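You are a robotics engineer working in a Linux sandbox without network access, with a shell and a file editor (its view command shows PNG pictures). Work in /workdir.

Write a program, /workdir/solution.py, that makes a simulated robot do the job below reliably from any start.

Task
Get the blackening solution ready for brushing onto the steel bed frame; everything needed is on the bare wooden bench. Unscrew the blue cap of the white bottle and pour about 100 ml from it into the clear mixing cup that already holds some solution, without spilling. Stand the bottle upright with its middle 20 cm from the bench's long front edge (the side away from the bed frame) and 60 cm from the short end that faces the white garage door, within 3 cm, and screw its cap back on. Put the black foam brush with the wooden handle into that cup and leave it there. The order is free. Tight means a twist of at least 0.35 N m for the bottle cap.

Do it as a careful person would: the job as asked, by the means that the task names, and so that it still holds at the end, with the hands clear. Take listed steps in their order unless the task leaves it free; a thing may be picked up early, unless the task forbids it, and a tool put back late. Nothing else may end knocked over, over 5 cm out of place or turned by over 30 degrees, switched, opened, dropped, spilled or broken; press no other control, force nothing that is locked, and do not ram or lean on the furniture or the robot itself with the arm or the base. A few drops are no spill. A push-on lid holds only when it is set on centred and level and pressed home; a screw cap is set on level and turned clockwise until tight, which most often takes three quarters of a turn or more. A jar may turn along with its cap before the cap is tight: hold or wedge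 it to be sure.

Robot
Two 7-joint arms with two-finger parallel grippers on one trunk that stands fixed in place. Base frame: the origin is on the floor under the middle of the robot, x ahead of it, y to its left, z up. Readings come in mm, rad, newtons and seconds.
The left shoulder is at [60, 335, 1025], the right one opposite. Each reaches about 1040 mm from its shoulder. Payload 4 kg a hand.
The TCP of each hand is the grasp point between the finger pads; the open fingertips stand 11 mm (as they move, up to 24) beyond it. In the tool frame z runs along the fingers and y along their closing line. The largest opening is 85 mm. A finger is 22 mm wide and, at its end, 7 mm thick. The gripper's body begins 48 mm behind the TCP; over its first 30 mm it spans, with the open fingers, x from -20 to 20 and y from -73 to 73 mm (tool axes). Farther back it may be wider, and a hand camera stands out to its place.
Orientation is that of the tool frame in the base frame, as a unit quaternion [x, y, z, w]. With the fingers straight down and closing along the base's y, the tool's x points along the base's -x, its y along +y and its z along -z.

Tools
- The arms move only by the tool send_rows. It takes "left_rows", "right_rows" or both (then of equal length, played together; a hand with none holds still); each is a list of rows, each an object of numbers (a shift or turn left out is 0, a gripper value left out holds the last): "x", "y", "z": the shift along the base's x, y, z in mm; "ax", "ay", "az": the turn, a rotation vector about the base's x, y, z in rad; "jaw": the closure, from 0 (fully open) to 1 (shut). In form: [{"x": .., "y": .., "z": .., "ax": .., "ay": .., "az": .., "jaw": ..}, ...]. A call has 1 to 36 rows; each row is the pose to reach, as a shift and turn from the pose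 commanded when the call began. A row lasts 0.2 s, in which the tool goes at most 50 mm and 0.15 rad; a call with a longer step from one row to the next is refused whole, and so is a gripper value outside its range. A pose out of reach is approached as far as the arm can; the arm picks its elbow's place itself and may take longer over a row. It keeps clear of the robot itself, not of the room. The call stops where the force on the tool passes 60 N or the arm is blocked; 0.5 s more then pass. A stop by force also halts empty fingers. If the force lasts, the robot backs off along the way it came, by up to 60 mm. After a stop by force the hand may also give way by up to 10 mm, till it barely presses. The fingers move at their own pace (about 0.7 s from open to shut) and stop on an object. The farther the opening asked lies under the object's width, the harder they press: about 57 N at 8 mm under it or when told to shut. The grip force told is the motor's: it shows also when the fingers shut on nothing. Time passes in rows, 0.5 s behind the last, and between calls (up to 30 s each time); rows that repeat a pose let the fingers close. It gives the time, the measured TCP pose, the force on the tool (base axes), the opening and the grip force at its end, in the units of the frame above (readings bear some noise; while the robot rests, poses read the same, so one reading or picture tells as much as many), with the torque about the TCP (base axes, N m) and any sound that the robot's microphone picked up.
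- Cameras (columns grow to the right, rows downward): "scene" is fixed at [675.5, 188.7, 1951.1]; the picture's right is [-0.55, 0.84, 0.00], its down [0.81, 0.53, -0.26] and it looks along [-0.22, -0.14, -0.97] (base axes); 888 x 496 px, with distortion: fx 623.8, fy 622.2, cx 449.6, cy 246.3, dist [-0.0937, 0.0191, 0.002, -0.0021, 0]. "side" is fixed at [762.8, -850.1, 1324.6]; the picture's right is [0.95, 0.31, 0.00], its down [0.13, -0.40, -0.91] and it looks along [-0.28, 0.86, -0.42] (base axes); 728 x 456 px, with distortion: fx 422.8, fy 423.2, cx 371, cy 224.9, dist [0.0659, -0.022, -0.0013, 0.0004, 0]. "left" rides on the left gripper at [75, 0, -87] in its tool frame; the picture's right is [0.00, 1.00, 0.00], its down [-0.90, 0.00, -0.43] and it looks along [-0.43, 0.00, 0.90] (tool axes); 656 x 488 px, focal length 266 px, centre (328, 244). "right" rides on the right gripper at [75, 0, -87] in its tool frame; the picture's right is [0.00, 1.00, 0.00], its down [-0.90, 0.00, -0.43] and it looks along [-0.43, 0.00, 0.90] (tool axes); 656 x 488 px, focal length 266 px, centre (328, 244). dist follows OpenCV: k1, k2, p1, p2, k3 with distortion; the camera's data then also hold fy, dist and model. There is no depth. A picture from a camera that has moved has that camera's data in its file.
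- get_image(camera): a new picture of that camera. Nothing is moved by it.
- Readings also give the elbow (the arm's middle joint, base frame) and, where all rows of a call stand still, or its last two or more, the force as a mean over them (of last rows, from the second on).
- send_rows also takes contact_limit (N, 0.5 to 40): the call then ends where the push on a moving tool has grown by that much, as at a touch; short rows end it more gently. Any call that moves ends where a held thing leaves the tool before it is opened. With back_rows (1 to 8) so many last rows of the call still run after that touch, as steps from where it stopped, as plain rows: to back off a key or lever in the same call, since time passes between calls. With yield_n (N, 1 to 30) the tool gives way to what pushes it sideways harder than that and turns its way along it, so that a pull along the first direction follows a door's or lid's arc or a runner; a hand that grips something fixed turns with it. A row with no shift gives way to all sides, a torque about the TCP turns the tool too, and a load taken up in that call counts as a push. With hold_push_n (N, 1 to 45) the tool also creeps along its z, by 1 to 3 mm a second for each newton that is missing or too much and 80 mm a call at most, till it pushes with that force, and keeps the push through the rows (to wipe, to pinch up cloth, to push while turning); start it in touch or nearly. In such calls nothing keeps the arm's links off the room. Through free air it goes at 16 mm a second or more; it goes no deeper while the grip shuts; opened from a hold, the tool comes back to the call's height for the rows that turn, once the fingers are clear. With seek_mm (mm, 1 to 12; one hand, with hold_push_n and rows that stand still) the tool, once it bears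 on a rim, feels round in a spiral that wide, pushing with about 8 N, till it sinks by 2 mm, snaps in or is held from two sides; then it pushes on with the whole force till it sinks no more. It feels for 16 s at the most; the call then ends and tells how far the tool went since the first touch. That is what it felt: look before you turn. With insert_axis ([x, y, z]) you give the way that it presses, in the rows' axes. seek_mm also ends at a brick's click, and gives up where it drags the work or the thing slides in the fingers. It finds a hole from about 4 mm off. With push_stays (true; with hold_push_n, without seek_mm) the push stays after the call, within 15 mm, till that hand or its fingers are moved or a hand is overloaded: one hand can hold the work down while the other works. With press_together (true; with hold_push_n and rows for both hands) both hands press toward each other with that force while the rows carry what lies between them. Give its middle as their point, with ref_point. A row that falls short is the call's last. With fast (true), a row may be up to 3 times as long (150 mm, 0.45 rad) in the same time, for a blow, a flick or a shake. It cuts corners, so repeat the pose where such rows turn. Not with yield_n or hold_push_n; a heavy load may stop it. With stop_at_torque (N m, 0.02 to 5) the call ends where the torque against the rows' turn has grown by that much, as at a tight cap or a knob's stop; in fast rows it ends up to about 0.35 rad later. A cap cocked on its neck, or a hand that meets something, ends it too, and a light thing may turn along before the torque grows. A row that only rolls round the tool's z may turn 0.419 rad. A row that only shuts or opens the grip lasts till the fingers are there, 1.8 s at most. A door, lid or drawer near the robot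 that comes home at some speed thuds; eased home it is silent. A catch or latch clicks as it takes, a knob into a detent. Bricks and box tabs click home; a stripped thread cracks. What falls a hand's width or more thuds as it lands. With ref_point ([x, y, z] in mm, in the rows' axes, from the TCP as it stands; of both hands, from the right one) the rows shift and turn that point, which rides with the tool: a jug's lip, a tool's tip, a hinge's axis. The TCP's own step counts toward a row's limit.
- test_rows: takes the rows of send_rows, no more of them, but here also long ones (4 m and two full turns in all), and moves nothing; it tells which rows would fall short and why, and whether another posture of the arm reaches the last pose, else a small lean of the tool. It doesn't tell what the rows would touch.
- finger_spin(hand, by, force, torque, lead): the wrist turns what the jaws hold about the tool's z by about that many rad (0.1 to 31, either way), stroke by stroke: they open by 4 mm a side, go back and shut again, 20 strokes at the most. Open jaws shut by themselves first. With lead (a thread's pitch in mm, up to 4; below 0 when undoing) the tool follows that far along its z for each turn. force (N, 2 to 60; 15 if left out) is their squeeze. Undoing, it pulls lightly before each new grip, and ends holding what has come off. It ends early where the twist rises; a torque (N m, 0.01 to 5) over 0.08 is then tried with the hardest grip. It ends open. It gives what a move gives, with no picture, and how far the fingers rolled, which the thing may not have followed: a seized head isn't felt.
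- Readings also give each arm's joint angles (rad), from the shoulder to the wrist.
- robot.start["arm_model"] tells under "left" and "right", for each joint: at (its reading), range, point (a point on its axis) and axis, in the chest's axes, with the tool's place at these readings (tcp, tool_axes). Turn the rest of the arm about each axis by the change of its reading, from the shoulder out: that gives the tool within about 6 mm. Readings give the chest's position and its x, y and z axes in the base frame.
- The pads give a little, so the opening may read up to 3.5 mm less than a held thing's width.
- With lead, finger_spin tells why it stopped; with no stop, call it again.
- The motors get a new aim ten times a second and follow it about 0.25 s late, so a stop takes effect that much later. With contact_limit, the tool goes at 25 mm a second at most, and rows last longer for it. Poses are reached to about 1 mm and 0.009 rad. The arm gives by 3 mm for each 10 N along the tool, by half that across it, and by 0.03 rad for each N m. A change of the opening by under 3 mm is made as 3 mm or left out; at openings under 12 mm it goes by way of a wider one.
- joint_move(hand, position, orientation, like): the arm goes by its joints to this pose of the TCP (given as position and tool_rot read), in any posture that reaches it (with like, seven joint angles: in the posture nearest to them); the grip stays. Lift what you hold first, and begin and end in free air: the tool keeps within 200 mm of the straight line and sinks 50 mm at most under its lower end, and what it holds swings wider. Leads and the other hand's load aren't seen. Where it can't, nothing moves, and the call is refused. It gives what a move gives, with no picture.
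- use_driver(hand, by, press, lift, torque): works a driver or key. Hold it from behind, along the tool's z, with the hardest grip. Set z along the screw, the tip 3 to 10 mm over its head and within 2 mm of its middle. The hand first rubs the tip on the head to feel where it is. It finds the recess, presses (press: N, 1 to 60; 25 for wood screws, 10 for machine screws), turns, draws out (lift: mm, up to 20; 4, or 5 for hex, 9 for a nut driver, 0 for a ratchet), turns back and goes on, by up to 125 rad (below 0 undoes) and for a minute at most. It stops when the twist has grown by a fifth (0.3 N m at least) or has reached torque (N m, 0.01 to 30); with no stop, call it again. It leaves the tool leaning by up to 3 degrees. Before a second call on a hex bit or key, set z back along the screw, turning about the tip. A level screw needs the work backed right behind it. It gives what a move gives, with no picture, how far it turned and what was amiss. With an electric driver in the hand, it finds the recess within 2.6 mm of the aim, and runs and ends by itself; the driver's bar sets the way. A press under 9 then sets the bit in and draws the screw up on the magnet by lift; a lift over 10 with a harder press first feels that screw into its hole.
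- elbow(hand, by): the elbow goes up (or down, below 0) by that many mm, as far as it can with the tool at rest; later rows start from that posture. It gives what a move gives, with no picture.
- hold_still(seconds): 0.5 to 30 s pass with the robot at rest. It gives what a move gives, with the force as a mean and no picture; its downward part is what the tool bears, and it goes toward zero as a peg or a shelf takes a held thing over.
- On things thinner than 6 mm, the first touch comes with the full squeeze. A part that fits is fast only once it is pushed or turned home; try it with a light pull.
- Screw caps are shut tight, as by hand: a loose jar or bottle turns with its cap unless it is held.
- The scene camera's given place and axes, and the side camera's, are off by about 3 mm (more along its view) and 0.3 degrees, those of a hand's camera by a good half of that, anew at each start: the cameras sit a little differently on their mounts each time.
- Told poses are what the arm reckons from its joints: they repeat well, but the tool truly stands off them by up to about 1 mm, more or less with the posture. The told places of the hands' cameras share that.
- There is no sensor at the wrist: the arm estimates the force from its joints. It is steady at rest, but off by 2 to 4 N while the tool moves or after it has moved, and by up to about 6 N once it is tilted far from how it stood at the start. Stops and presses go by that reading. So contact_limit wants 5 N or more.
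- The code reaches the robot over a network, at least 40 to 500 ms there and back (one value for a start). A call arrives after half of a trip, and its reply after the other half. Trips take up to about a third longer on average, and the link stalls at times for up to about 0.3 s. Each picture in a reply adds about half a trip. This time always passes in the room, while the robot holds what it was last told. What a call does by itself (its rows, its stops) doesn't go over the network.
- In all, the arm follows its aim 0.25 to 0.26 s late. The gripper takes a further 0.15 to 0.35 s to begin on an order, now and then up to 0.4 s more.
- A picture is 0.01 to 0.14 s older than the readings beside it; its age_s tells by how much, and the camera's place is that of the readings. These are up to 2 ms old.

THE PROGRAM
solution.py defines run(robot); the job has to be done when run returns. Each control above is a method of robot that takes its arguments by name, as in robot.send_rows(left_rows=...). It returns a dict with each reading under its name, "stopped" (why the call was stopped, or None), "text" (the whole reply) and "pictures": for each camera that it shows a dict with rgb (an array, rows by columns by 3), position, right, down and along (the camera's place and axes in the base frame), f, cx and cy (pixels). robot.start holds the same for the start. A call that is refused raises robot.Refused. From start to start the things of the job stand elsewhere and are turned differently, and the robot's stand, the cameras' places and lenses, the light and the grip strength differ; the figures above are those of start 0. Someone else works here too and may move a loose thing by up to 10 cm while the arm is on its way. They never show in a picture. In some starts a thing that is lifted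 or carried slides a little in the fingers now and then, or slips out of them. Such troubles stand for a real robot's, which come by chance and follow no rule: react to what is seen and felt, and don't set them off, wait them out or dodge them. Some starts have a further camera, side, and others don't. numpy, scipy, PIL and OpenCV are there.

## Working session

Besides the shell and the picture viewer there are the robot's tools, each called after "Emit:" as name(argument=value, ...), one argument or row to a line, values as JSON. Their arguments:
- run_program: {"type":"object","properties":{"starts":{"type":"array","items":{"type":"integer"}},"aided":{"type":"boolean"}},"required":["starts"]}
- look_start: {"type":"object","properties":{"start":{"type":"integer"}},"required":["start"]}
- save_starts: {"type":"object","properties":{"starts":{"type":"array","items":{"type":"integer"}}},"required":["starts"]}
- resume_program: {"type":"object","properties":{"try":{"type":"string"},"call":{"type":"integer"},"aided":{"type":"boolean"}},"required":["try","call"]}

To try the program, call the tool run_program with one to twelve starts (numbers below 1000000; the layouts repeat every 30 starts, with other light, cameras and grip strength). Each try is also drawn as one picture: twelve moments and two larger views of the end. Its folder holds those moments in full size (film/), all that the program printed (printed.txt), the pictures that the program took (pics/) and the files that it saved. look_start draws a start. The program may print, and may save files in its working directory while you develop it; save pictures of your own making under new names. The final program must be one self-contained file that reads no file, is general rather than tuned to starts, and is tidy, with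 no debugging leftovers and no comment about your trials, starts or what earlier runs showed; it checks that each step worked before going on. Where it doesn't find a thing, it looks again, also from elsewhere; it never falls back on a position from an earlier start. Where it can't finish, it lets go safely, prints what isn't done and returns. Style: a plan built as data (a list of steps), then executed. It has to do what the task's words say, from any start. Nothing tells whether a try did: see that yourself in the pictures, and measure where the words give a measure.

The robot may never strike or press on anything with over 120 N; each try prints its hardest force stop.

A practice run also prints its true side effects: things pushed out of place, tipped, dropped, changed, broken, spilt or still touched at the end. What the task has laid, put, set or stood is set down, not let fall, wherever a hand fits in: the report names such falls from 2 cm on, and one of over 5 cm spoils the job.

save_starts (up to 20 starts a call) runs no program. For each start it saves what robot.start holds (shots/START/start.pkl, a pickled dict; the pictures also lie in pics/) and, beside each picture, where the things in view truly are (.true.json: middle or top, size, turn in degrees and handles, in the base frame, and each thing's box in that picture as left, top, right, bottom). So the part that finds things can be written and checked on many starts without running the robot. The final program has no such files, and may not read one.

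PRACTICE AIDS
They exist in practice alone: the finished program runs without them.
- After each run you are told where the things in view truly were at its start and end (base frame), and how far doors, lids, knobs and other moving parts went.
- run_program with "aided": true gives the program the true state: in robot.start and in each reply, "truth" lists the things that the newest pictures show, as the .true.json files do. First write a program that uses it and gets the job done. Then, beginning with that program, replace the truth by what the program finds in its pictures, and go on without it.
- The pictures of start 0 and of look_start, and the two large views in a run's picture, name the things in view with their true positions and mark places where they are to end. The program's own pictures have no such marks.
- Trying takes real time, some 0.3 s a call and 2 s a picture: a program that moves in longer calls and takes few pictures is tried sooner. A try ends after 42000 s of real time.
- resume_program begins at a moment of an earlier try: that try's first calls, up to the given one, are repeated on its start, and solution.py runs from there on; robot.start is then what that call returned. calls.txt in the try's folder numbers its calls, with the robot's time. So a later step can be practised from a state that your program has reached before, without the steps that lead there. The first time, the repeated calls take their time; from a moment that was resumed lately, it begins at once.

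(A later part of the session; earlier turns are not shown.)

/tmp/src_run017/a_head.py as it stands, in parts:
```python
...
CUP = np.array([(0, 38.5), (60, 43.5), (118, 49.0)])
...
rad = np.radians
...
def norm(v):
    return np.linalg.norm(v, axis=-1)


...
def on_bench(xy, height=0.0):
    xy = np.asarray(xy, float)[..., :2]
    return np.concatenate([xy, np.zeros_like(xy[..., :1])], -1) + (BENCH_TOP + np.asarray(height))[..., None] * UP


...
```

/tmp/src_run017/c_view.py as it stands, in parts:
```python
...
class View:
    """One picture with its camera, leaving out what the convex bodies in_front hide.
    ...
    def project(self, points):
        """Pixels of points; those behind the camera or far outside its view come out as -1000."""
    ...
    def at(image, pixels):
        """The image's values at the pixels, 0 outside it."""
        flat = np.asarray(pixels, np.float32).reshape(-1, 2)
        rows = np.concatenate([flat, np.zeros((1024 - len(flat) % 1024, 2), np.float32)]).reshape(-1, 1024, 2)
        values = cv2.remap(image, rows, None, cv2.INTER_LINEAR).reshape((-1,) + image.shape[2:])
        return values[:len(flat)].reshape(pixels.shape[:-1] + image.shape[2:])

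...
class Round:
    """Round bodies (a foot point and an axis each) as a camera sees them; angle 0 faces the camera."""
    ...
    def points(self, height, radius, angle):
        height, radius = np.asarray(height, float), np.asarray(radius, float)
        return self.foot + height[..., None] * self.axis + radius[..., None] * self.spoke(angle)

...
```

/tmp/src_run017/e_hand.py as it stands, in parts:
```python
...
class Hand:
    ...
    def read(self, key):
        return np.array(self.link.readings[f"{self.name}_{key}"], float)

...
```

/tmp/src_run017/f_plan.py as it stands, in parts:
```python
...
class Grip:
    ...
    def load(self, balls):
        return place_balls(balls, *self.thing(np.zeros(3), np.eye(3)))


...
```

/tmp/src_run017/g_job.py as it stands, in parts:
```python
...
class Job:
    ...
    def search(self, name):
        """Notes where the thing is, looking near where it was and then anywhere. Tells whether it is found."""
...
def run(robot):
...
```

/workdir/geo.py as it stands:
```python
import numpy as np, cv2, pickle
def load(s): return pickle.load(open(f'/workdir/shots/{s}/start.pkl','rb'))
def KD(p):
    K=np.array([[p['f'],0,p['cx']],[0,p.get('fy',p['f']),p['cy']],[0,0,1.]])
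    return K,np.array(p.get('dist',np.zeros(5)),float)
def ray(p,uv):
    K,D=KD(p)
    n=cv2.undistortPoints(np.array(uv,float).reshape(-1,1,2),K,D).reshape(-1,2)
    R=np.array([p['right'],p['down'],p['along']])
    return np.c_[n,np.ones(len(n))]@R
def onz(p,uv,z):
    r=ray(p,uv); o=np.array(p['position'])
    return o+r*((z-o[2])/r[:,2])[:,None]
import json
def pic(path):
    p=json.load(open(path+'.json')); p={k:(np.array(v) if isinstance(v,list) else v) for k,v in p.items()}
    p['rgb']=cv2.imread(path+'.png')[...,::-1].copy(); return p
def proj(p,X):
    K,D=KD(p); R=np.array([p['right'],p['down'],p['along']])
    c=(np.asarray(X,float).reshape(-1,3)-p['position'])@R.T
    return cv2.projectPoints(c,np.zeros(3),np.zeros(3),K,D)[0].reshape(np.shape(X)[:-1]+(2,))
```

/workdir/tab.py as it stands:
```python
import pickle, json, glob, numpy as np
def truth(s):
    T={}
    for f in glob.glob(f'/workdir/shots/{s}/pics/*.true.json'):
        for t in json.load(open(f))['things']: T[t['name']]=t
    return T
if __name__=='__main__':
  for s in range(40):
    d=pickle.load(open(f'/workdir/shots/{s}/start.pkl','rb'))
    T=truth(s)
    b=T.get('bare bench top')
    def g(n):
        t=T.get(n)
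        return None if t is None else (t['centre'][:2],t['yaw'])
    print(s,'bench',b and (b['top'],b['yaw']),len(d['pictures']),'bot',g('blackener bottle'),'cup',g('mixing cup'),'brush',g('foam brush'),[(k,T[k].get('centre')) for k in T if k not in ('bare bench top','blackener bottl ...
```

View /workdir/runs/017_start60/film.png

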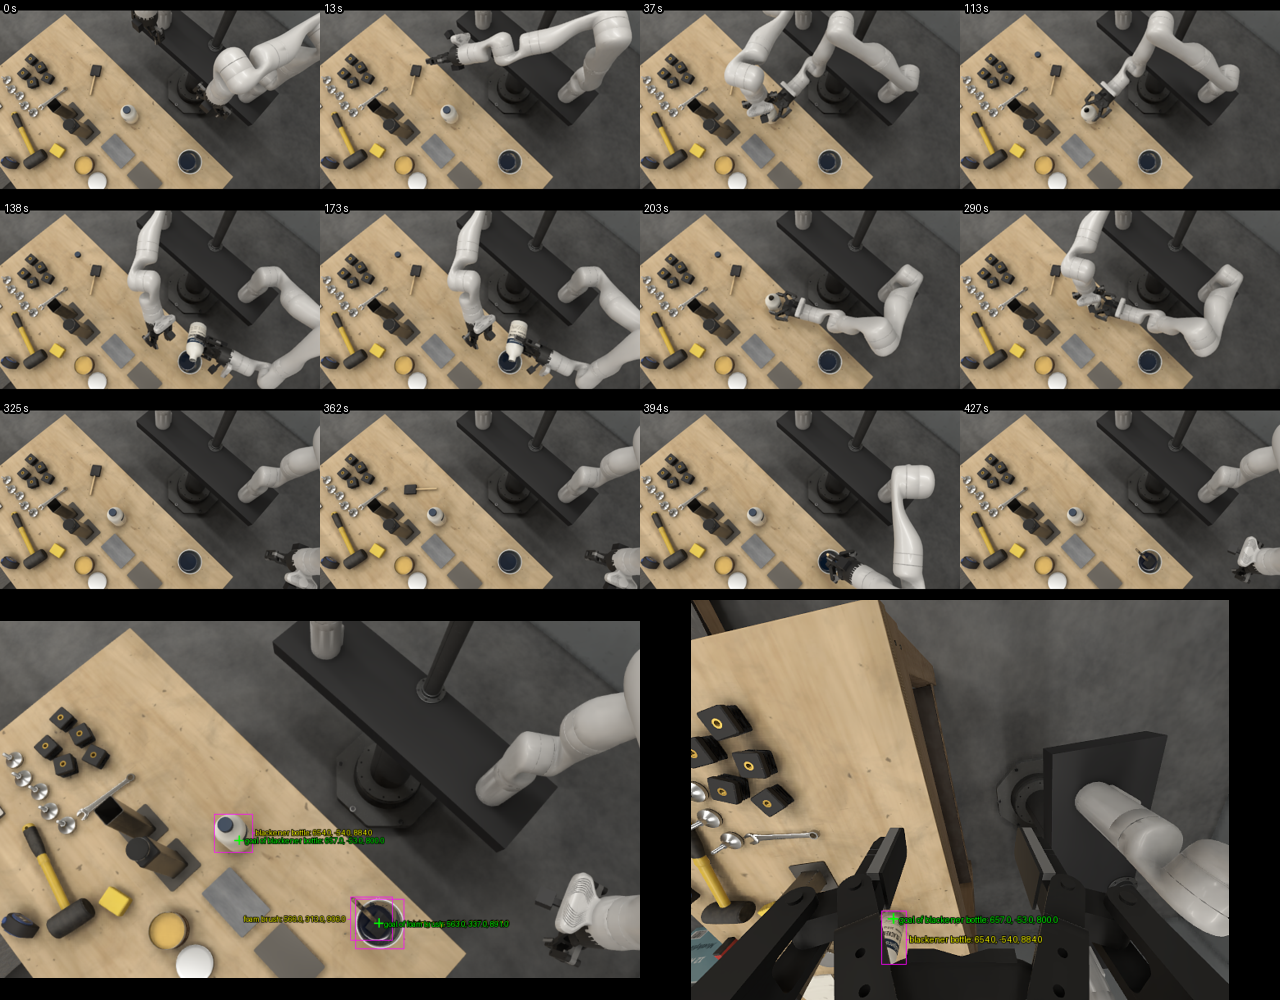

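```bash
cd /workdir && for s in 60 61 62 63 64 65 66 67 68 69 70 71; do echo == $s; grep -E " tilt " runs/017_start$s/notes.txt | cut -c1-150; done
```

```text
== 60
t 135.5 tilt 55.7 holds 503 level 24.44 clear 0.56 cup 0.87 ml 120
t 135.5 tilt 55.7 holds 503 level 24.43 clear 0.56 cup 0.87 ml -0
t 138.4 tilt 63.8 holds 475 level 24.39 clear 0.56 cup 0.87 ml -0
t 139.8 tilt 68.8 holds 447 level 24.28 clear 0.56 cup 0.87 ml -1
t 141.3 tilt 72.0 holds 419 level 24.29 clear 0.56 cup 0.88 ml -1
t 142.6 tilt 74.3 holds 392 level 24.32 clear 0.56 cup 0.88 ml -1
t 143.9 tilt 76.4 holds 362 level 24.32 clear 0.56 cup 0.88 ml -1
t 145.2 tilt 78.4 holds 332 level 24.30 clear 0.56 cup 0.88 ml -1
t 146.5 tilt 80.1 holds 303 level 24.28 clear 0.56 cup 0.86 ml -1
t 147.8 tilt 81.6 holds 279 level 24.34 clear 0.55 cup 0.86 ml -1
t 149.1 tilt 83.3 holds 250 level 24.29 clear 0.56 cup 0.86 ml -1
t 150.4 tilt 84.9 holds 225 level 24.28 clear 0.56 cup 0.85 ml -1
t 151.7 tilt 86.7 holds 195 level 24.80 clear 0.40 cup 0.83 ml 2
t 152.9 tilt 88.5 holds 166 level 26.39 clear 0.41 cup 0.85 ml 10
t 155.3 tilt 88.4 holds 167 level 33.81 clear 0.38 cup 0.83 ml 49
t 162.4 tilt 92.7 holds 101 level 40.90 clear 0.38 cup 0.84 ml 88
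t 167.4 tilt 93.5 holds 91 level 46.79 clear 0.37 cup 0.84 ml 121
t 173.3 tilt 76.8 holds 356 level 46.15 clear 0.46 cup 0.90 ml 117
t 178.3 tilt 0.4 holds 531 level 46.73 clear 0.44 cup 0.86 ml 120
== 61
t 155.0 tilt 56.1 holds 502 level 24.29 clear 0.62 cup 0.77 ml 119
t 155.0 tilt 56.1 holds 502 level 24.24 clear 0.62 cup 0.77 ml -0
t 157.8 tilt 64.1 holds 474 level 24.21 clear 0.63 cup 0.79 ml -0
t 159.2 tilt 68.9 holds 446 level 24.23 clear 0.63 cup 0.82 ml -0
t 160.6 tilt 71.9 holds 420 level 24.29 clear 0.62 cup 0.82 ml -0
t 161.8 tilt 74.3 holds 392 level 24.25 clear 0.62 cup 0.83 ml -0
t 163.1 tilt 76.2 holds 365 level 24.38 clear 0.62 cup 0.82 ml 0
t 164.3 tilt 78.1 holds 336 level 24.21 clear 0.62 cup 0.82 ml -0
t 165.5 tilt 79.8 holds 309 level 24.20 clear 0.63 cup 0.82 ml -0
t 166.7 tilt 81.4 holds 283 level 24.15 clear 0.63 cup 0.82 ml -1
t 167.9 tilt 83.2 holds 252 level 24.13 clear 0.63 cup 0.83 ml -1
t 169.1 tilt 84.9 holds 224 level 24.20 clear 0.63 cup 0.84 ml -0
t 170.3 tilt 86.5 holds 197 level 25.82 clear 0.60 cup 0.85 ml 8
t 172.6 tilt 86.5 holds 197 level 26.78 clear 0.53 cup 0.86 ml 13
t 180.8 tilt 93.3 holds 93 level 42.88 clear 0.52 cup 0.86 ml 100
t 186.7 tilt 76.3 holds 364 level 41.78 clear 0.55 cup 0.83 ml 94
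t 191.4 tilt 0.2 holds 531 level 41.64 clear 0.55 cup 0.82 ml 93
== 62
t 152.6 tilt 55.9 holds 503 level 23.06 clear 0.60 cup 0.70 ml 113
t 152.6 tilt 55.9 holds 503 level 23.13 clear 0.61 cup 0.71 ml 0
t 155.6 tilt 63.8 holds 475 level 23.06 clear 0.61 cup 0.73 ml 0
t 157.1 tilt 68.8 holds 446 level 22.87 clear 0.62 cup 0.76 ml -1
t 158.6 tilt 71.8 holds 421 level 23.02 clear 0.62 cup 0.76 ml -0
t 160.1 tilt 74.2 holds 393 level 22.95 clear 0.62 cup 0.75 ml -1
t 161.5 tilt 76.3 holds 364 level 22.70 clear 0.63 cup 0.76 ml -2
t 162.8 tilt 78.2 holds 334 level 22.67 clear 0.63 cup 0.75 ml -2
t 164.0 tilt 80.1 holds 304 level 22.64 clear 0.63 cup 0.75 ml -2
t 165.3 tilt 81.7 holds 277 level 22.58 clear 0.64 cup 0.75 ml -2
t 166.7 tilt 83.5 holds 247 level 23.83 clear 0.53 cup 0.78 ml 4
t 168.1 tilt 85.0 holds 223 level 23.81 clear 0.50 cup 0.78 ml 4
t 169.4 tilt 86.4 holds 200 level 29.82 clear 0.49 cup 0.82 ml 35
t 171.8 tilt 86.7 holds 194 level 35.61 clear 0.49 cup 0.82 ml 66
t 177.7 tilt 89.4 holds 152 level 39.37 clear 0.42 cup 0.83 ml 87
t 182.4 tilt 90.3 holds 138 level 46.08 clear 0.47 cup 0.85 ml 124
t 189.2 tilt 73.3 holds 405 level 43.30 clear 0.52 cup 0.78 ml 108
t 194.0 tilt 0.0 holds 531 level 43.33 clear 0.54 cup 0.77 ml 108
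== 63
t 160.3 tilt 55.9 holds 503 level 24.15 clear 0.63 cup 0.86 ml 118
t 160.3 tilt 55.9 holds 503 level 24.09 clear 0.62 cup 0.86 ml -0
t 163.8 tilt 63.8 holds 475 level 24.09 clear 0.62 cup 0.88 ml -0
t 165.4 tilt 68.4 holds 449 level 24.20 clear 0.62 cup 0.88 ml 0
t 167.1 tilt 72.0 holds 418 level 24.15 clear 0.62 cup 0.88 ml 0
t 168.5 tilt 74.3 holds 392 level 24.18 clear 0.62 cup 0.88 ml 0
t 170.1 tilt 76.5 holds 360 level 24.27 clear 0.62 cup 0.87 ml 1
t 171.6 tilt 78.1 holds 336 level 24.16 clear 0.62 cup 0.88 ml 0
t 173.1 tilt 79.8 holds 308 level 24.16 clear 0.62 cup 0.87 ml 0
t 174.5 tilt 81.7 holds 277 level 24.15 clear 0.62 cup 0.87 ml 0
t 176.0 tilt 83.3 holds 250 level 25.66 clear 0.59 cup 0.89 ml 8
t 178.6 tilt 83.4 holds 250 level 26.80 clear 0.51 cup 0.89 ml 14
t 186.8 tilt 89.5 holds 149 level 43.10 clear 0.49 cup 0.91 ml 102
t 193.2 tilt 72.3 holds 415 level 42.33 clear 0.53 cup 0.89 ml 97
t 198.1 tilt 0.0 holds 531 level 42.26 clear 0.53 cup 0.89 ml 97
== 64
t 151.5 tilt 55.5 holds 504 level 23.50 clear 0.62 cup 0.78 ml 115
t 151.5 tilt 55.5 holds 504 level 23.45 clear 0.62 cup 0.78 ml -0
t 154.2 tilt 63.6 holds 476 level 23.56 clear 0.61 cup 0.81 ml 0
t 155.6 tilt 68.9 holds 445 level 23.57 clear 0.62 cup 0.82 ml 0
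t 156.9 tilt 72.0 holds 419 level 23.38 clear 0.62 cup 0.81 ml -1
t 158.1 tilt 74.3 holds 393 level 23.36 clear 0.62 cup 0.81 ml -1
t 159.3 tilt 76.4 holds 363 level 23.38 clear 0.63 cup 0.82 ml -1
t 160.6 tilt 78.2 holds 334 level 23.46 clear 0.63 cup 0.81 ml -0
t 161.7 tilt 79.8 holds 309 level 23.36 clear 0.63 cup 0.81 ml -1
t 162.9 tilt 81.6 holds 279 level 23.28 clear 0.63 cup 0.84 ml -1
t 164.2 tilt 83.3 holds 251 level 24.79 clear 0.57 cup 0.86 ml 7
t 165.4 tilt 84.9 holds 224 level 25.20 clear 0.54 cup 0.86 ml 9
t 167.6 tilt 84.9 holds 224 level 28.50 clear 0.50 cup 0.86 ml 26
t 175.0 tilt 90.5 holds 134 level 45.36 clear 0.46 cup 0.85 ml 118
t 180.7 tilt 73.2 holds 406 level 43.19 clear 0.51 cup 0.81 ml 105
t 185.2 tilt 0.1 holds 531 level 43.09 clear 0.52 cup 0.80 ml 105
== 65
t 154.2 tilt 55.8 holds 503 level 22.87 clear 0.61 cup 0.77 ml 112
t 154.2 tilt 55.8 holds 503 level 22.95 clear 0.61 cup 0.77 ml 0
t 157.7 tilt 63.8 holds 475 level 22.98 clear 0.60 cup 0.82 ml 1
t 159.8 tilt 68.8 holds 446 level 22.98 clear 0.61 cup 0.82 ml 1
t 161.1 tilt 72.0 holds 419 level 22.91 clear 0.61 cup 0.81 ml 0
t 162.2 tilt 74.2 holds 393 level 22.78 clear 0.61 cup 0.82 ml -0
t 163.3 tilt 76.6 holds 359 level 22.72 clear 0.62 cup 0.81 ml -1
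t 164.4 tilt 78.2 holds 334 level 22.76 clear 0.61 cup 0.81 ml -1
t 165.6 tilt 79.7 holds 310 level 22.91 clear 0.63 cup 0.83 ml 0
t 166.7 tilt 81.6 holds 278 level 23.84 clear 0.59 cup 0.84 ml 5
t 167.8 tilt 83.0 holds 255 level 24.08 clear 0.57 cup 0.84 ml 6
t 168.9 tilt 84.9 holds 224 level 24.36 clear 0.52 cup 0.85 ml 8
t 170.0 tilt 86.6 holds 196 level 27.68 clear 0.52 cup 0.85 ml 25
t 172.2 tilt 86.6 holds 196 level 32.03 clear 0.49 cup 0.85 ml 48
t 178.7 tilt 90.7 holds 131 level 45.09 clear 0.50 cup 0.86 ml 119
t 184.4 tilt 73.7 holds 400 level 43.11 clear 0.51 cup 0.82 ml 108
t 188.8 tilt 0.1 holds 531 level 43.05 clear 0.54 cup 0.81 ml 108
== 66
t 159.9 tilt 56.2 holds 502 level 24.47 clear 0.63 cup 0.86 ml 120
t 159.9 tilt 56.2 holds 502 level 24.41 clear 0.64 cup 0.86 ml -0
t 163.0 tilt 63.5 holds 477 level 24.45 clear 0.63 cup 0.87 ml -0
t 164.4 tilt 68.6 holds 447 level 24.42 clear 0.63 cup 0.86 ml -0
t 165.9 tilt 72.0 holds 419 level 24.37 clear 0.64 cup 0.86 ml -1
t 167.2 tilt 74.5 holds 390 level 24.30 clear 0.64 cup 0.85 ml -1
t 168.4 tilt 76.4 holds 363 level 24.23 clear 0.64 cup 0.85 ml -1
t 169.7 tilt 78.1 holds 335 level 24.26 clear 0.64 cup 0.85 ml -1
t 171.0 tilt 80.1 holds 304 level 24.20 clear 0.63 cup 0.87 ml -1
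t 172.4 tilt 81.5 holds 280 level 24.16 clear 0.64 cup 0.87 ml -2
t 173.7 tilt 83.0 holds 255 level 24.38 clear 0.64 cup 0.87 ml -0
t 175.0 tilt 85.0 holds 222 level 24.30 clear 0.64 cup 0.87 ml -1
t 176.2 tilt 86.8 holds 193 level 27.12 clear 0.59 cup 0.88 ml 14
t 178.6 tilt 86.9 holds 192 level 28.19 clear 0.51 cup 0.86 ml 19
t 186.6 tilt 92.4 holds 106 level 42.42 clear 0.52 cup 0.86 ml 96
t 191.4 tilt 93.7 holds 88 level 47.77 clear 0.49 cup 0.86 ml 126
t 197.4 tilt 76.7 holds 358 level 45.98 clear 0.55 cup 0.85 ml 116
t 202.3 tilt 0.1 holds 531 level 45.71 clear 0.55 cup 0.86 ml 114
== 67
t 154.7 tilt 55.8 holds 503 level 21.97 clear 0.59 cup 0.74 ml 107
t 154.7 tilt 55.8 holds 503 level 22.00 clear 0.60 cup 0.74 ml 0
t 159.8 tilt 64.1 holds 474 level 21.79 clear 0.59 cup 0.77 ml -1
t 162.2 tilt 68.9 holds 446 level 21.74 clear 0.60 cup 0.78 ml -1
t 164.6 tilt 72.1 holds 418 level 21.70 clear 0.60 cup 0.79 ml -1
t 166.8 tilt 74.7 holds 387 level 21.50 clear 0.61 cup 0.79 ml -2
t 169.0 tilt 76.4 holds 363 level 21.68 clear 0.62 cup 0.79 ml -1
t 171.3 tilt 78.2 holds 334 level 21.44 clear 0.62 cup 0.78 ml -3
t 173.5 tilt 79.9 holds 307 level 21.56 clear 0.62 cup 0.78 ml -2
t 175.7 tilt 81.8 holds 275 level 21.60 clear 0.62 cup 0.78 ml -2
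t 177.9 tilt 83.4 holds 249 level 21.44 clear 0.62 cup 0.80 ml -3
t 180.2 tilt 84.9 holds 224 level 25.26 clear 0.47 cup 0.83 ml 17
t 183.5 tilt 84.9 holds 224 level 27.20 clear 0.44 cup 0.82 ml 27
t 192.7 tilt 90.6 holds 133 level 41.73 clear 0.45 cup 0.87 ml 105
t 200.5 tilt 73.5 holds 403 level 38.20 clear 0.54 cup 0.80 ml 86
t 216.9 tilt 74.3 holds 392 level 41.13 clear 0.53 cup 0.81 ml 102
t 223.3 tilt 0.1 holds 531 level 41.24 clear 0.53 cup 0.82 ml 102
== 68
t 152.0 tilt 55.8 holds 503 level 23.86 clear 0.62 cup 0.78 ml 117
t 152.0 tilt 55.8 holds 503 level 23.78 clear 0.61 cup 0.78 ml -0
t 154.5 tilt 64.1 holds 474 level 23.82 clear 0.61 cup 0.79 ml -0
t 156.0 tilt 68.5 holds 448 level 23.73 clear 0.62 cup 0.81 ml -1
t 157.5 tilt 72.2 holds 417 level 23.80 clear 0.61 cup 0.80 ml -0
t 159.4 tilt 74.5 holds 390 level 23.71 clear 0.62 cup 0.80 ml -1
t 160.5 tilt 76.4 holds 363 level 23.69 clear 0.62 cup 0.79 ml -1
t 161.6 tilt 78.1 holds 336 level 23.69 clear 0.62 cup 0.80 ml -1
t 162.7 tilt 79.6 holds 311 level 23.70 clear 0.62 cup 0.83 ml -1
t 163.8 tilt 81.7 holds 278 level 23.73 clear 0.61 cup 0.84 ml -1
t 165.0 tilt 83.4 holds 249 level 25.65 clear 0.50 cup 0.87 ml 9
t 167.2 tilt 83.4 holds 249 level 28.39 clear 0.54 cup 0.86 ml 24
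t 174.5 tilt 88.6 holds 163 level 44.01 clear 0.50 cup 0.86 ml 108
t 180.2 tilt 71.8 holds 421 level 41.83 clear 0.56 cup 0.81 ml 96
t 184.6 tilt 0.2 holds 531 level 41.49 clear 0.55 cup 0.77 ml 94
== 69
t 144.9 tilt 56.1 holds 502 level 23.05 clear 0.61 cup 0.71 ml 113
t 144.9 tilt 56.1 holds 502 level 23.07 clear 0.61 cup 0.71 ml 0
t 149.1 tilt 64.3 holds 473 level 23.00 clear 0.61 cup 0.74 ml -0
t 151.0 tilt 68.4 holds 449 level 23.05 clear 0.62 cup 0.76 ml 0
t 152.9 tilt 71.8 holds 421 level 23.04 clear 0.62 cup 0.76 ml -0
t 154.7 tilt 74.3 holds 392 level 22.94 clear 0.63 cup 0.77 ml -1
t 156.4 tilt 76.4 holds 362 level 22.73 clear 0.63 cup 0.77 ml -2
t 158.2 tilt 78.3 holds 332 level 22.66 clear 0.64 cup 0.76 ml -2
t 160.0 tilt 79.9 holds 307 level 22.50 clear 0.64 cup 0.77 ml -3
t 161.9 tilt 81.9 holds 274 level 22.44 clear 0.64 cup 0.76 ml -3
t 163.7 tilt 83.2 holds 253 level 22.43 clear 0.65 cup 0.80 ml -3
t 165.5 tilt 85.0 holds 222 level 22.62 clear 0.64 cup 0.80 ml -2
t 167.2 tilt 86.8 holds 193 level 25.02 clear 0.58 cup 0.83 ml 10
t 170.2 tilt 86.6 holds 196 level 25.13 clear 0.52 cup 0.82 ml 11
t 180.5 tilt 93.6 holds 90 level 45.67 clear 0.48 cup 0.85 ml 122
t 187.4 tilt 76.6 holds 360 level 43.17 clear 0.54 cup 0.77 ml 108
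t 193.1 tilt 0.2 holds 531 level 43.24 clear 0.55 cup 0.76 ml 108
== 70
t 151.6 tilt 55.5 holds 504 level 22.08 clear 0.61 cup 0.70 ml 108
t 151.6 tilt 55.5 holds 504 level 21.99 clear 0.61 cup 0.70 ml -0
t 154.3 tilt 63.7 holds 476 level 21.85 clear 0.62 cup 0.72 ml -1
t 155.6 tilt 68.4 holds 449 level 21.81 clear 0.62 cup 0.73 ml -1
t 157.1 tilt 71.8 holds 421 level 21.95 clear 0.62 cup 0.73 ml -1
t 158.2 tilt 74.2 holds 393 level 21.77 clear 0.62 cup 0.73 ml -2
t 159.4 tilt 76.4 holds 362 level 21.80 clear 0.63 cup 0.73 ml -1
t 160.5 tilt 78.3 holds 332 level 21.71 clear 0.63 cup 0.73 ml -2
t 161.6 tilt 79.9 holds 306 level 21.64 clear 0.63 cup 0.73 ml -2
t 162.7 tilt 81.3 holds 283 level 21.62 clear 0.64 cup 0.74 ml -2
t 163.9 tilt 83.4 holds 250 level 21.61 clear 0.64 cup 0.77 ml -2
t 165.0 tilt 85.0 holds 223 level 21.66 clear 0.63 cup 0.78 ml -2
t 166.1 tilt 86.5 holds 197 level 23.10 clear 0.57 cup 0.80 ml 5
t 167.2 tilt 88.3 holds 168 level 25.81 clear 0.50 cup 0.82 ml 19
t 169.5 tilt 88.3 holds 168 level 27.60 clear 0.55 cup 0.82 ml 29
t 177.0 tilt 94.4 holds 79 level 43.95 clear 0.51 cup 0.82 ml 117
t 182.6 tilt 77.3 holds 349 level 41.46 clear 0.59 cup 0.74 ml 103
t 187.1 tilt 0.2 holds 531 level 41.56 clear 0.57 cup 0.73 ml 104
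== 71
t 161.8 tilt 55.7 holds 503 level 24.77 clear 0.52 cup 0.75 ml 122
t 161.8 tilt 55.7 holds 503 level 24.67 clear 0.53 cup 0.75 ml -1
t 164.9 tilt 63.7 holds 476 level 24.59 clear 0.53 cup 0.77 ml -1
t 166.4 tilt 68.7 holds 447 level 24.62 clear 0.52 cup 0.78 ml -1
t 167.9 tilt 72.1 holds 417 level 24.72 clear 0.52 cup 0.78 ml -0
t 169.2 tilt 74.5 holds 390 level 24.61 clear 0.53 cup 0.77 ml -1
t 170.6 tilt 76.4 holds 362 level 24.68 clear 0.53 cup 0.77 ml -0
t 171.9 tilt 78.2 holds 334 level 24.73 clear 0.53 cup 0.77 ml -0
t 173.2 tilt 79.8 holds 309 level 24.72 clear 0.53 cup 0.77 ml -0
t 174.6 tilt 81.6 holds 278 level 24.69 clear 0.54 cup 0.76 ml -0
t 175.9 tilt 83.4 holds 248 level 24.80 clear 0.54 cup 0.76 ml 0
t 177.2 tilt 85.1 holds 221 level 26.37 clear 0.54 cup 0.77 ml 8
t 179.6 tilt 85.1 holds 221 level 28.52 clear 0.52 cup 0.78 ml 20
t 188.5 tilt 90.8 holds 130 level 44.10 clear 0.46 cup 0.87 ml 104
t 193.1 tilt 91.3 holds 122 level 46.53 clear 0.50 cup 0.87 ml 118
t 199.2 tilt 74.4 holds 391 level 45.13 clear 0.49 cup 0.79 ml 110
t 204.1 tilt 0.2 holds 531 level 45.74 clear 0.43 cup 0.79 ml 113
```

```bash
cd /workdir && cat > dev/pours.py <<'EOF'
import sys,re,glob
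for pat in sys.argv[1:]:
  for f in sorted(glob.glob('/workdir/runs/%s_start*/notes.txt'%pat)):
    rows=[tuple(map(float,m)) for m in re.findall(r't ([\d.]+) tilt ([\d.]+) holds (\d+) level [\d.]+ clear [\d.]+ cup [\d.]+ ml (-?\d+)',open(f).read())]
    if not rows: continue
    k=next((i for i,r in enumerate(rows) if i>1 and r[3]>3),0)
    print(f.split('/')[3],'held %d |'%rows[0][3],' '.join('%+.1fs %d:%d'%(r[0]-rows[k][0],r[2],r[3]) for r in rows[k:]))
EOF
python3 dev/pours.py 009 010 017
```

```text
009_start12 held 120 | +0.0s 191:7 +1.4s 165:10 +3.7s 165:25 +11.4s 82:105 +17.4s 353:99 +22.3s 531:101
009_start13 held 115 | +0.0s 226:24 +2.3s 226:33 +9.4s 145:107 +15.4s 412:87 +28.7s 398:104 +33.3s 531:106
009_start14 held 115 | +0.0s 253:9 +2.6s 253:10 +11.1s 155:106 +17.7s 416:88 +32.0s 411:101 +37.3s 531:102
009_start15 held 121 | +0.0s 248:9 +2.2s 249:14 +9.9s 153:95 +14.6s 137:123 +20.5s 406:113 +24.9s 531:111
009_start16 held 112 | +0.0s 225:19 +2.8s 225:22 +11.3s 135:92 +17.4s 118:115 +24.4s 388:99 +30.0s 531:101
009_start17 held 112 | +0.0s 224:4 +1.1s 197:30 +3.3s 199:54 +9.5s 144:90 +14.4s 119:127 +20.2s 392:118 +24.7s 531:117
009_start19 held 115 | +0.0s 193:19 +2.9s 193:29 +11.4s 117:93 +17.6s 95:124 +24.6s 367:108 +30.2s 531:107
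009_start20 held 107 | +0.0s 223:5 +1.4s 198:27 +3.8s 198:49 +10.9s 136:102 +17.0s 404:82 +30.9s 387:104 +36.0s 531:105
009_start21 held 109 | +0.0s 194:5 +1.4s 164:12 +3.7s 164:47 +10.4s 103:102 +16.2s 375:86 +29.6s 360:109 +34.4s 531:108
009_start22 held 113 | +0.0s 197:12 +2.3s 197:17 +10.0s 104:96 +15.0s 91:120 +20.8s 359:109 +25.6s 531:108
009_start23 held 105 | +0.0s 248:4 +1.4s 220:6 +2.9s 194:18 +5.4s 196:33 +12.7s 121:115 +18.9s 392:99 +23.8s 531:100
010_start10 held 117 | +0.0s 309:5 +1.8s 279:7 +3.6s 255:10 +6.4s 256:28 +15.2s 168:108 +22.5s 421:100 +29.1s 531:99
010_start12 held 120 | +0.0s 196:8 +1.3s 164:9 +3.6s 164:26 +11.8s 78:106 +17.9s 346:104 +23.0s 531:106
010_start18 held 108 | +0.0s 251:22 +2.2s 251:28 +9.5s 161:95 +14.0s 156:114 +18.3s 148:128 +24.2s 416:106 +28.7s 531:104
010_start2 held 107 | +0.0s 227:22 +2.3s 227:33 +9.4s 146:104 +15.5s 412:83 +28.2s 406:100 +32.6s 531:102
010_start24 held 118 | +0.0s 278:7 +1.5s 254:13 +4.1s 254:15 +12.7s 153:109 +19.4s 416:100 +24.5s 531:99
010_start25 held 121 | +0.0s 219:6 +1.4s 193:9 +3.8s 194:23 +12.0s 101:109 +18.1s 373:107 +23.1s 531:105
010_start26 held 115 | +0.0s 138:15 +2.4s 140:42 +9.8s 66:116 +15.9s 334:111 +20.8s 531:111
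010_start27 held 114 | +0.0s 199:8 +2.6s 166:18 +5.6s 166:36 +14.7s 86:115 +22.2s 360:102 +28.1s 531:102
010_start28 held 107 | +0.0s 221:19 +2.6s 222:49 +10.0s 155:116 +16.5s 419:106 +21.4s 531:105
010_start29 held 119 | +0.0s 192:9 +2.2s 192:11 +10.9s 91:95 +15.5s 85:114 +19.8s 77:122 +25.8s 345:115 +30.7s 531:108
010_start3 held 121 | +0.0s 251:6 +1.8s 224:22 +4.8s 224:46 +12.9s 152:124 +20.2s 420:112 +25.9s 531:111
010_start5 held 121 | +0.0s 193:7 +1.6s 166:10 +4.3s 166:20 +13.0s 73:110 +19.6s 338:103 +25.0s 531:103
017_start60 held 120 | +0.0s 166:10 +2.4s 167:49 +9.5s 101:88 +14.5s 91:121 +20.4s 356:117 +25.4s 531:120
017_start61 held 119 | +0.0s 197:8 +2.3s 197:13 +10.5s 93:100 +16.4s 364:94 +21.1s 531:93
017_start62 held 113 | +0.0s 247:4 +1.4s 223:4 +2.7s 200:35 +5.1s 194:66 +11.0s 152:87 +15.7s 138:124 +22.5s 405:108 +27.3s 531:108
017_start63 held 118 | +0.0s 250:8 +2.6s 250:14 +10.8s 149:102 +17.2s 415:97 +22.1s 531:97
017_start64 held 115 | +0.0s 251:7 +1.2s 224:9 +3.4s 224:26 +10.8s 134:118 +16.5s 406:105 +21.0s 531:105
017_start65 held 112 | +0.0s 278:5 +1.1s 255:6 +2.2s 224:8 +3.3s 196:25 +5.5s 196:48 +12.0s 131:119 +17.7s 400:108 +22.1s 531:108
017_start66 held 120 | +0.0s 193:14 +2.4s 192:19 +10.4s 106:96 +15.2s 88:126 +21.2s 358:116 +26.1s 531:114
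017_start67 held 107 | +0.0s 224:17 +3.3s 224:27 +12.5s 133:105 +20.3s 403:86 +36.7s 392:102 +43.1s 531:102
017_start68 held 117 | +0.0s 249:9 +2.2s 249:24 +9.5s 163:108 +15.2s 421:96 +19.6s 531:94
017_start69 held 113 | +0.0s 193:10 +3.0s 196:11 +13.3s 90:122 +20.2s 360:108 +25.9s 531:108
017_start70 held 108 | +0.0s 197:5 +1.1s 168:19 +3.4s 168:29 +10.9s 79:117 +16.5s 349:103 +21.0s 531:104
017_start71 held 122 | +0.0s 221:8 +2.4s 221:20 +11.3s 130:104 +15.9s 122:118 +22.0s 391:110 +26.9s 531:113
```

```bash
cd /workdir && cat dev/lib.py dev/crop.py dev/mont.py; ls runs/017_start67/ runs/017_start67/pics | head -120; grep -E "cup close|pour plan" runs/017_start6[67]/notes.txt
```

```text
import sys, glob, json, pickle, time; sys.path.insert(0,'/workdir')
_src=''.join(open(f).read() for f in sorted(glob.glob('/workdir/src/*.py')))
open('/tmp/all.py','w').write(_src)
exec(compile(_src,'/tmp/all.py','exec'))
from geo import load, pic
from tab import truth
np.set_printoptions(precision=2,suppress=True,linewidth=170)
import sys; sys.path.insert(0,'/workdir')
import cv2, numpy as np, glob
from geo import pic, proj
def crops(files, X, half=70, out=260, cols=5, upright=True, name='/workdir/pics/z.png'):
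    ims=[]
    for f in files:
        f=f[:-4] if f.endswith('.png') else f
        p=pic(f); X=np.array(X,float); u=proj(p,X); v=proj(p,X+[0,0,5]); d=v-u
        ang=np.degrees(np.arctan2(d[0],-d[1])) if upright else 0
        h=half*p['f']/np.linalg.norm(X-p['position'])
        M=cv2.getRotationMatrix2D((float(u[0]),float(u[1])),ang,out/2/h); M[:,2]+=out/2-u
        im=cv2.warpAffine(p['rgb'][...,::-1].copy(),M,(out,out),flags=cv2.INTER_CUBIC)
        cv2.putText(im,f.split('/')[-1],(3,14),0,0.45,(0,255,255),1); ims.append(im)
    while len(ims)%cols: ims.append(np.zeros_like(ims[0]))
    cv2.imwrite(name,np.vstack([np.hstack(ims[i:i+cols]) for i in range(0,len(ims),cols)]))
if __name__=='__main__':
    run,cam,a,b=sys.argv[1:5]; X=eval(sys.argv[5]); kw=eval('dict(%s)'%(sys.argv[6] if len(sys.argv)>6 else ''))
    fs=[f for f in sorted(glob.glob(f'/workdir/runs/{run}/pics/*_{cam}.png')) if int(a)<=int(f.split('/')[-1][:3])<=int(b)]
    crops(fs,X,**kw)
import sys, cv2, numpy as np
def mont(files,out,cols=3,size=(656,488)):
    ims=[]
    for f in files:
        im=cv2.imread(f); s=min(size[0]/im.shape[1],size[1]/im.shape[0])
        im=cv2.resize(im,None,fx=s,fy=s,interpolation=cv2.INTER_AREA)
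        c=np.zeros((size[1],size[0],3),np.uint8); c[:im.shape[0],:im.shape[1]]=im[:size[1],:size[0]]
        cv2.putText(c,f.split('/')[-1][:-4],(5,18),0,0.6,(0,255,255),2); ims.append(c)
    while len(ims)%cols: ims.append(np.zeros_like(ims[0]))
    cv2.imwrite(out,np.vstack([np.hstack(ims[i:i+cols]) for i in range(0,len(ims),cols)]))
if __name__=='__main__': mont(sys.argv[2:],'/workdir/pics/z.png',int(sys.argv[1]))
runs/017_start67/:
calls.txt
film
film.png
notes.txt
pics
printed.txt
solution.py

runs/017_start67/pics:
000_left.json
000_left.png
000_right.json
000_right.png
000_scene.json
000_scene.png
000_side.json
000_side.png
001_scene.json
001_scene.png
002_left.json
002_left.png
003_right.json
003_right.png
006_scene.json
006_scene.png
012_left.json
012_left.png
014_left.json
014_left.png
017_left.json
017_left.png
020_left.json
020_left.png
021_scene.json
021_scene.png
022_left.json
022_left.png
027_right.json
027_right.png
030_right.json
030_right.png
037_left.json
037_left.png
042_right.json
042_right.png
049_right.json
049_right.png
051_left.json
051_left.png
052_scene.json
052_scene.png
056_left.json
056_left.png
061_left.json
061_left.png
062_right.json
062_right.png
064_left.json
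064_left.png
065_right.json
065_right.png
067_right.json
067_right.png
069_right.json
069_right.png
071_right.json
071_right.png
073_right.json
073_right.png
076_right.json
076_right.png
078_right.json
078_right.png
080_right.json
080_right.png
082_right.json
082_right.png
085_right.json
085_right.png
087_right.json
087_right.png
089_right.json
089_right.png
092_left.json
092_left.png
093_right.json
093_right.png
096_left.json
096_left.png
098_right.json
098_right.png
101_left.json
101_left.png
102_right.json
102_right.png
110_left.json
110_left.png
111_right.json
111_right.png
113_right.json
113_right.png
114_left.json
114_left.png
115_scene.json
115_scene.png
116_left.json
116_left.png
117_scene.json
117_scene.png
122_left.json
122_left.png
128_left.json
128_left.png
131_left.json
131_left.png
132_scene.json
132_scene.png
135_right.json
135_right.png
runs/017_start66/notes.txt:pour plan cost 0.17 yaw -29 side 1 [  0.01   0.05   0.05   1.   -31.32 -94.97 277.49   0.19   0.58  -0.79]
runs/017_start66/notes.txt:t 155 cup close [629.47 408.83] 0.86
runs/017_start66/notes.txt:t 474 cup close [627.8  406.38] 0.81
runs/017_start67/notes.txt:pour plan cost 0.21 yaw -59 side 1 [  0.1    0.04   0.04   1.   -14.26 -98.98 277.49   0.09   0.61  -0.79]
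runs/017_start67/notes.txt:t 148 cup close [551.59 114.74] 0.79
runs/017_start67/notes.txt:t 527 cup close [555.66 115.47] 0.85
```

```bash
cd /workdir && cat > dev/unwrap.py <<'EOF'
from lib import *
import re
def unwrap(run):
    N=open(f'/workdir/runs/{run}/notes.txt').read()
    cup=np.array(re.search(r'cup close \[([^\]]*)\]',N).group(1).split(),float)
    rows=re.findall(r't ([\d.]+) tilt ([\d.]+) holds (\d+) level ([\d.]+)',N)
    calls=open(f'/workdir/runs/{run}/calls.txt').read()
    fs=sorted(glob.glob(f'/workdir/runs/{run}/pics/*_right.png'))
    near=[f for f in fs if norm(np.array(json.load(open(f[:-4]+'.json'))['position'])-on_bench(cup,277))<130]
    p0=np.array(json.load(open(near[0][:-4]+'.json'))['position']); near=[f for f in near if norm(np.array(json.load(open(f[:-4]+'.json'))['position'])-p0)<2][1:]
    out=[]
    for k in (0,-4 if run.endswith('67') else -3,-2,-1):
        p=pic(near[k][:-4]); v=View(p); heights,angles=np.arange(75,5,-0.25),rad(np.arange(80,281,0.8))
        wall=Round(v,on_bench(cup)); pts=wall.points(heights[:,None],np.interp(heights,*CUP.T)[:,None]-1,angles)
        im=np.clip(View.at(p['rgb'].astype(np.float32),v.project(pts))*1.6,0,255).astype(np.uint8)[...,::-1].copy()
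        y=int((75-float(rows[k][3]))*4); im[y,::12]=(0,0,255); im[y,1::12]=(0,0,255)
        cv2.putText(im,'%s %s %s'%(run[-2:],rows[k][1],rows[k][3]),(3,14),0,0.45,(0,255,255),1); out.append(im)
    return np.hstack(out)
cv2.imwrite('/workdir/pics/z.png',np.vstack([unwrap(r) for r in sys.argv[1:]]))
EOF
cd dev && python3 unwrap.py 017_start67 017_start66 017_start70 017_start60
```

```text
Traceback (most recent call last):
  File "/workdir/dev/unwrap.py", line 19, in <module>
    cv2.imwrite('/workdir/pics/z.png',np.vstack([unwrap(r) for r in sys.argv[1:]]))
                                                 ~~~~~~^^^
  File "/workdir/dev/unwrap.py", line 10, in unwrap
    p0=np.array(json.load(open(near[0][:-4]+'.json'))['position']); near=[f for f in near if norm(np.array(json.load(open(f[:-4]+'.json'))['position'])-p0)<2][1:]
                               ~~~~^^^
IndexError: list index out of range
```

View /workdir/pics/z.png

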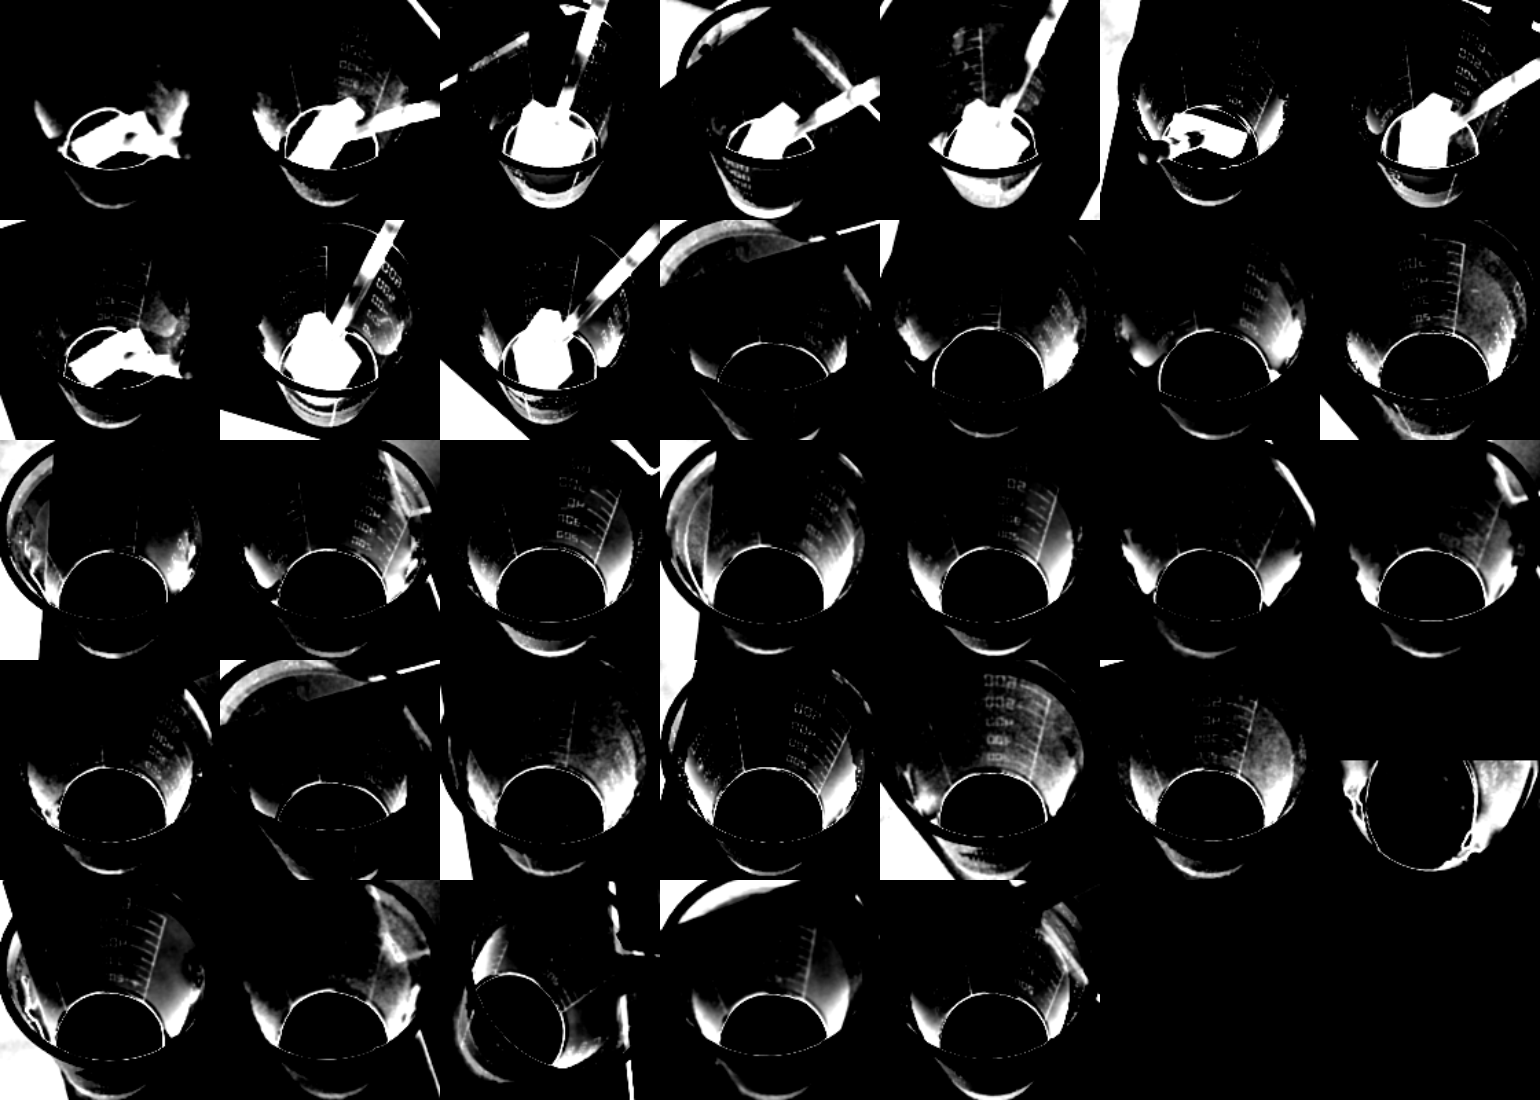

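```bash
cd /workdir && cat runs/017_start67/pics/065_right.json; echo; cat geo.py | head -30
```

```text
{"position": [540.7, 14.2, 1077.3], "right": [0.9906, -0.1365, -0.0061], "down": [-0.1346, -0.9673, -0.2149], "along": [0.0234, 0.2138, -0.9766], "f": 265.5, "cx": 328.0, "cy": 244.0, "age_s": 0.036}
import numpy as np, cv2, pickle
def load(s): return pickle.load(open(f'/workdir/shots/{s}/start.pkl','rb'))
def KD(p):
    K=np.array([[p['f'],0,p['cx']],[0,p.get('fy',p['f']),p['cy']],[0,0,1.]])
    return K,np.array(p.get('dist',np.zeros(5)),float)
def ray(p,uv):
    K,D=KD(p)
    n=cv2.undistortPoints(np.array(uv,float).reshape(-1,1,2),K,D).reshape(-1,2)
    R=np.array([p['right'],p['down'],p['along']])
    return np.c_[n,np.ones(len(n))]@R
def onz(p,uv,z):
    r=ray(p,uv); o=np.array(p['position'])
    return o+r*((z-o[2])/r[:,2])[:,None]
import json
def pic(path):
    p=json.load(open(path+'.json')); p={k:(np.array(v) if isinstance(v,list) else v) for k,v in p.items()}
    p['rgb']=cv2.imread(path+'.png')[...,::-1].copy(); return p
def proj(p,X):
    K,D=KD(p); R=np.array([p['right'],p['down'],p['along']])
    c=(np.asarray(X,float).reshape(-1,3)-p['position'])@R.T
    return cv2.projectPoints(c,np.zeros(3),np.zeros(3),K,D)[0].reshape(np.shape(X)[:-1]+(2,))
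```

```bash
cd /workdir && grep -E "cup close|pour plan" runs/017_start{70,60}/notes.txt; sed -i 's/on_bench(cup,277))<130/on_bench(cup,277))<175/' dev/unwrap.py; cd dev && python3 unwrap.py 017_start67 017_start66 017_start70 017_start60
```

```text
runs/017_start70/notes.txt:pour plan cost 0.12 yaw -40 side 1 [  0.04   0.04   0.04   1.   -11.4  -99.35 277.49   0.07   0.61  -0.79]
runs/017_start70/notes.txt:t 147 cup close [647.74 236.84] 0.75
runs/017_start70/notes.txt:t 428 cup close [650.54 237.67] 0.84
runs/017_start60/notes.txt:pour plan cost 0.71 yaw -59 side -1 [   0.17    0.26    0.26    0.89    6.48 -124.83  320.79    0.25    0.49   -0.83]
runs/017_start60/notes.txt:t 130 cup close [564.41 334.82] 0.85
runs/017_start60/notes.txt:t 427 cup close [565.21 338.15] 0.88Traceback (most recent call last):
  File "/workdir/dev/unwrap.py", line 19, in <module>
    cv2.imwrite('/workdir/pics/z.png',np.vstack([unwrap(r) for r in sys.argv[1:]]))
                                                 ~~~~~~^^^
  File "/workdir/dev/unwrap.py", line 13, in unwrap
    p=pic(near[k][:-4]); v=View(p); heights,angles=np.arange(75,5,-0.25),rad(np.arange(80,281,0.8))
          ~~~~^^^
IndexError: list index out of range
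```

```bash
cd /workdir/dev && python3 - <<'EOF'
s=open('unwrap.py').read()
a=s.index("    near=[f for"); b=s.index("    out=[]")
s=s[:a]+"""    P=np.array([json.load(open(f[:-4]+'.json'))['position'] for f in fs]); p0=P[np.argmax((norm(P[:,None]-P)<2).sum(1))]
    near=[f for f,p in zip(fs,P) if norm(p-p0)<2][1:]
"""+s[b:]
open('unwrap.py','w').write(s)
EOF
python3 unwrap.py 017_start67 017_start66 017_start70 017_start60 && echo ok
```

```text
ok
```

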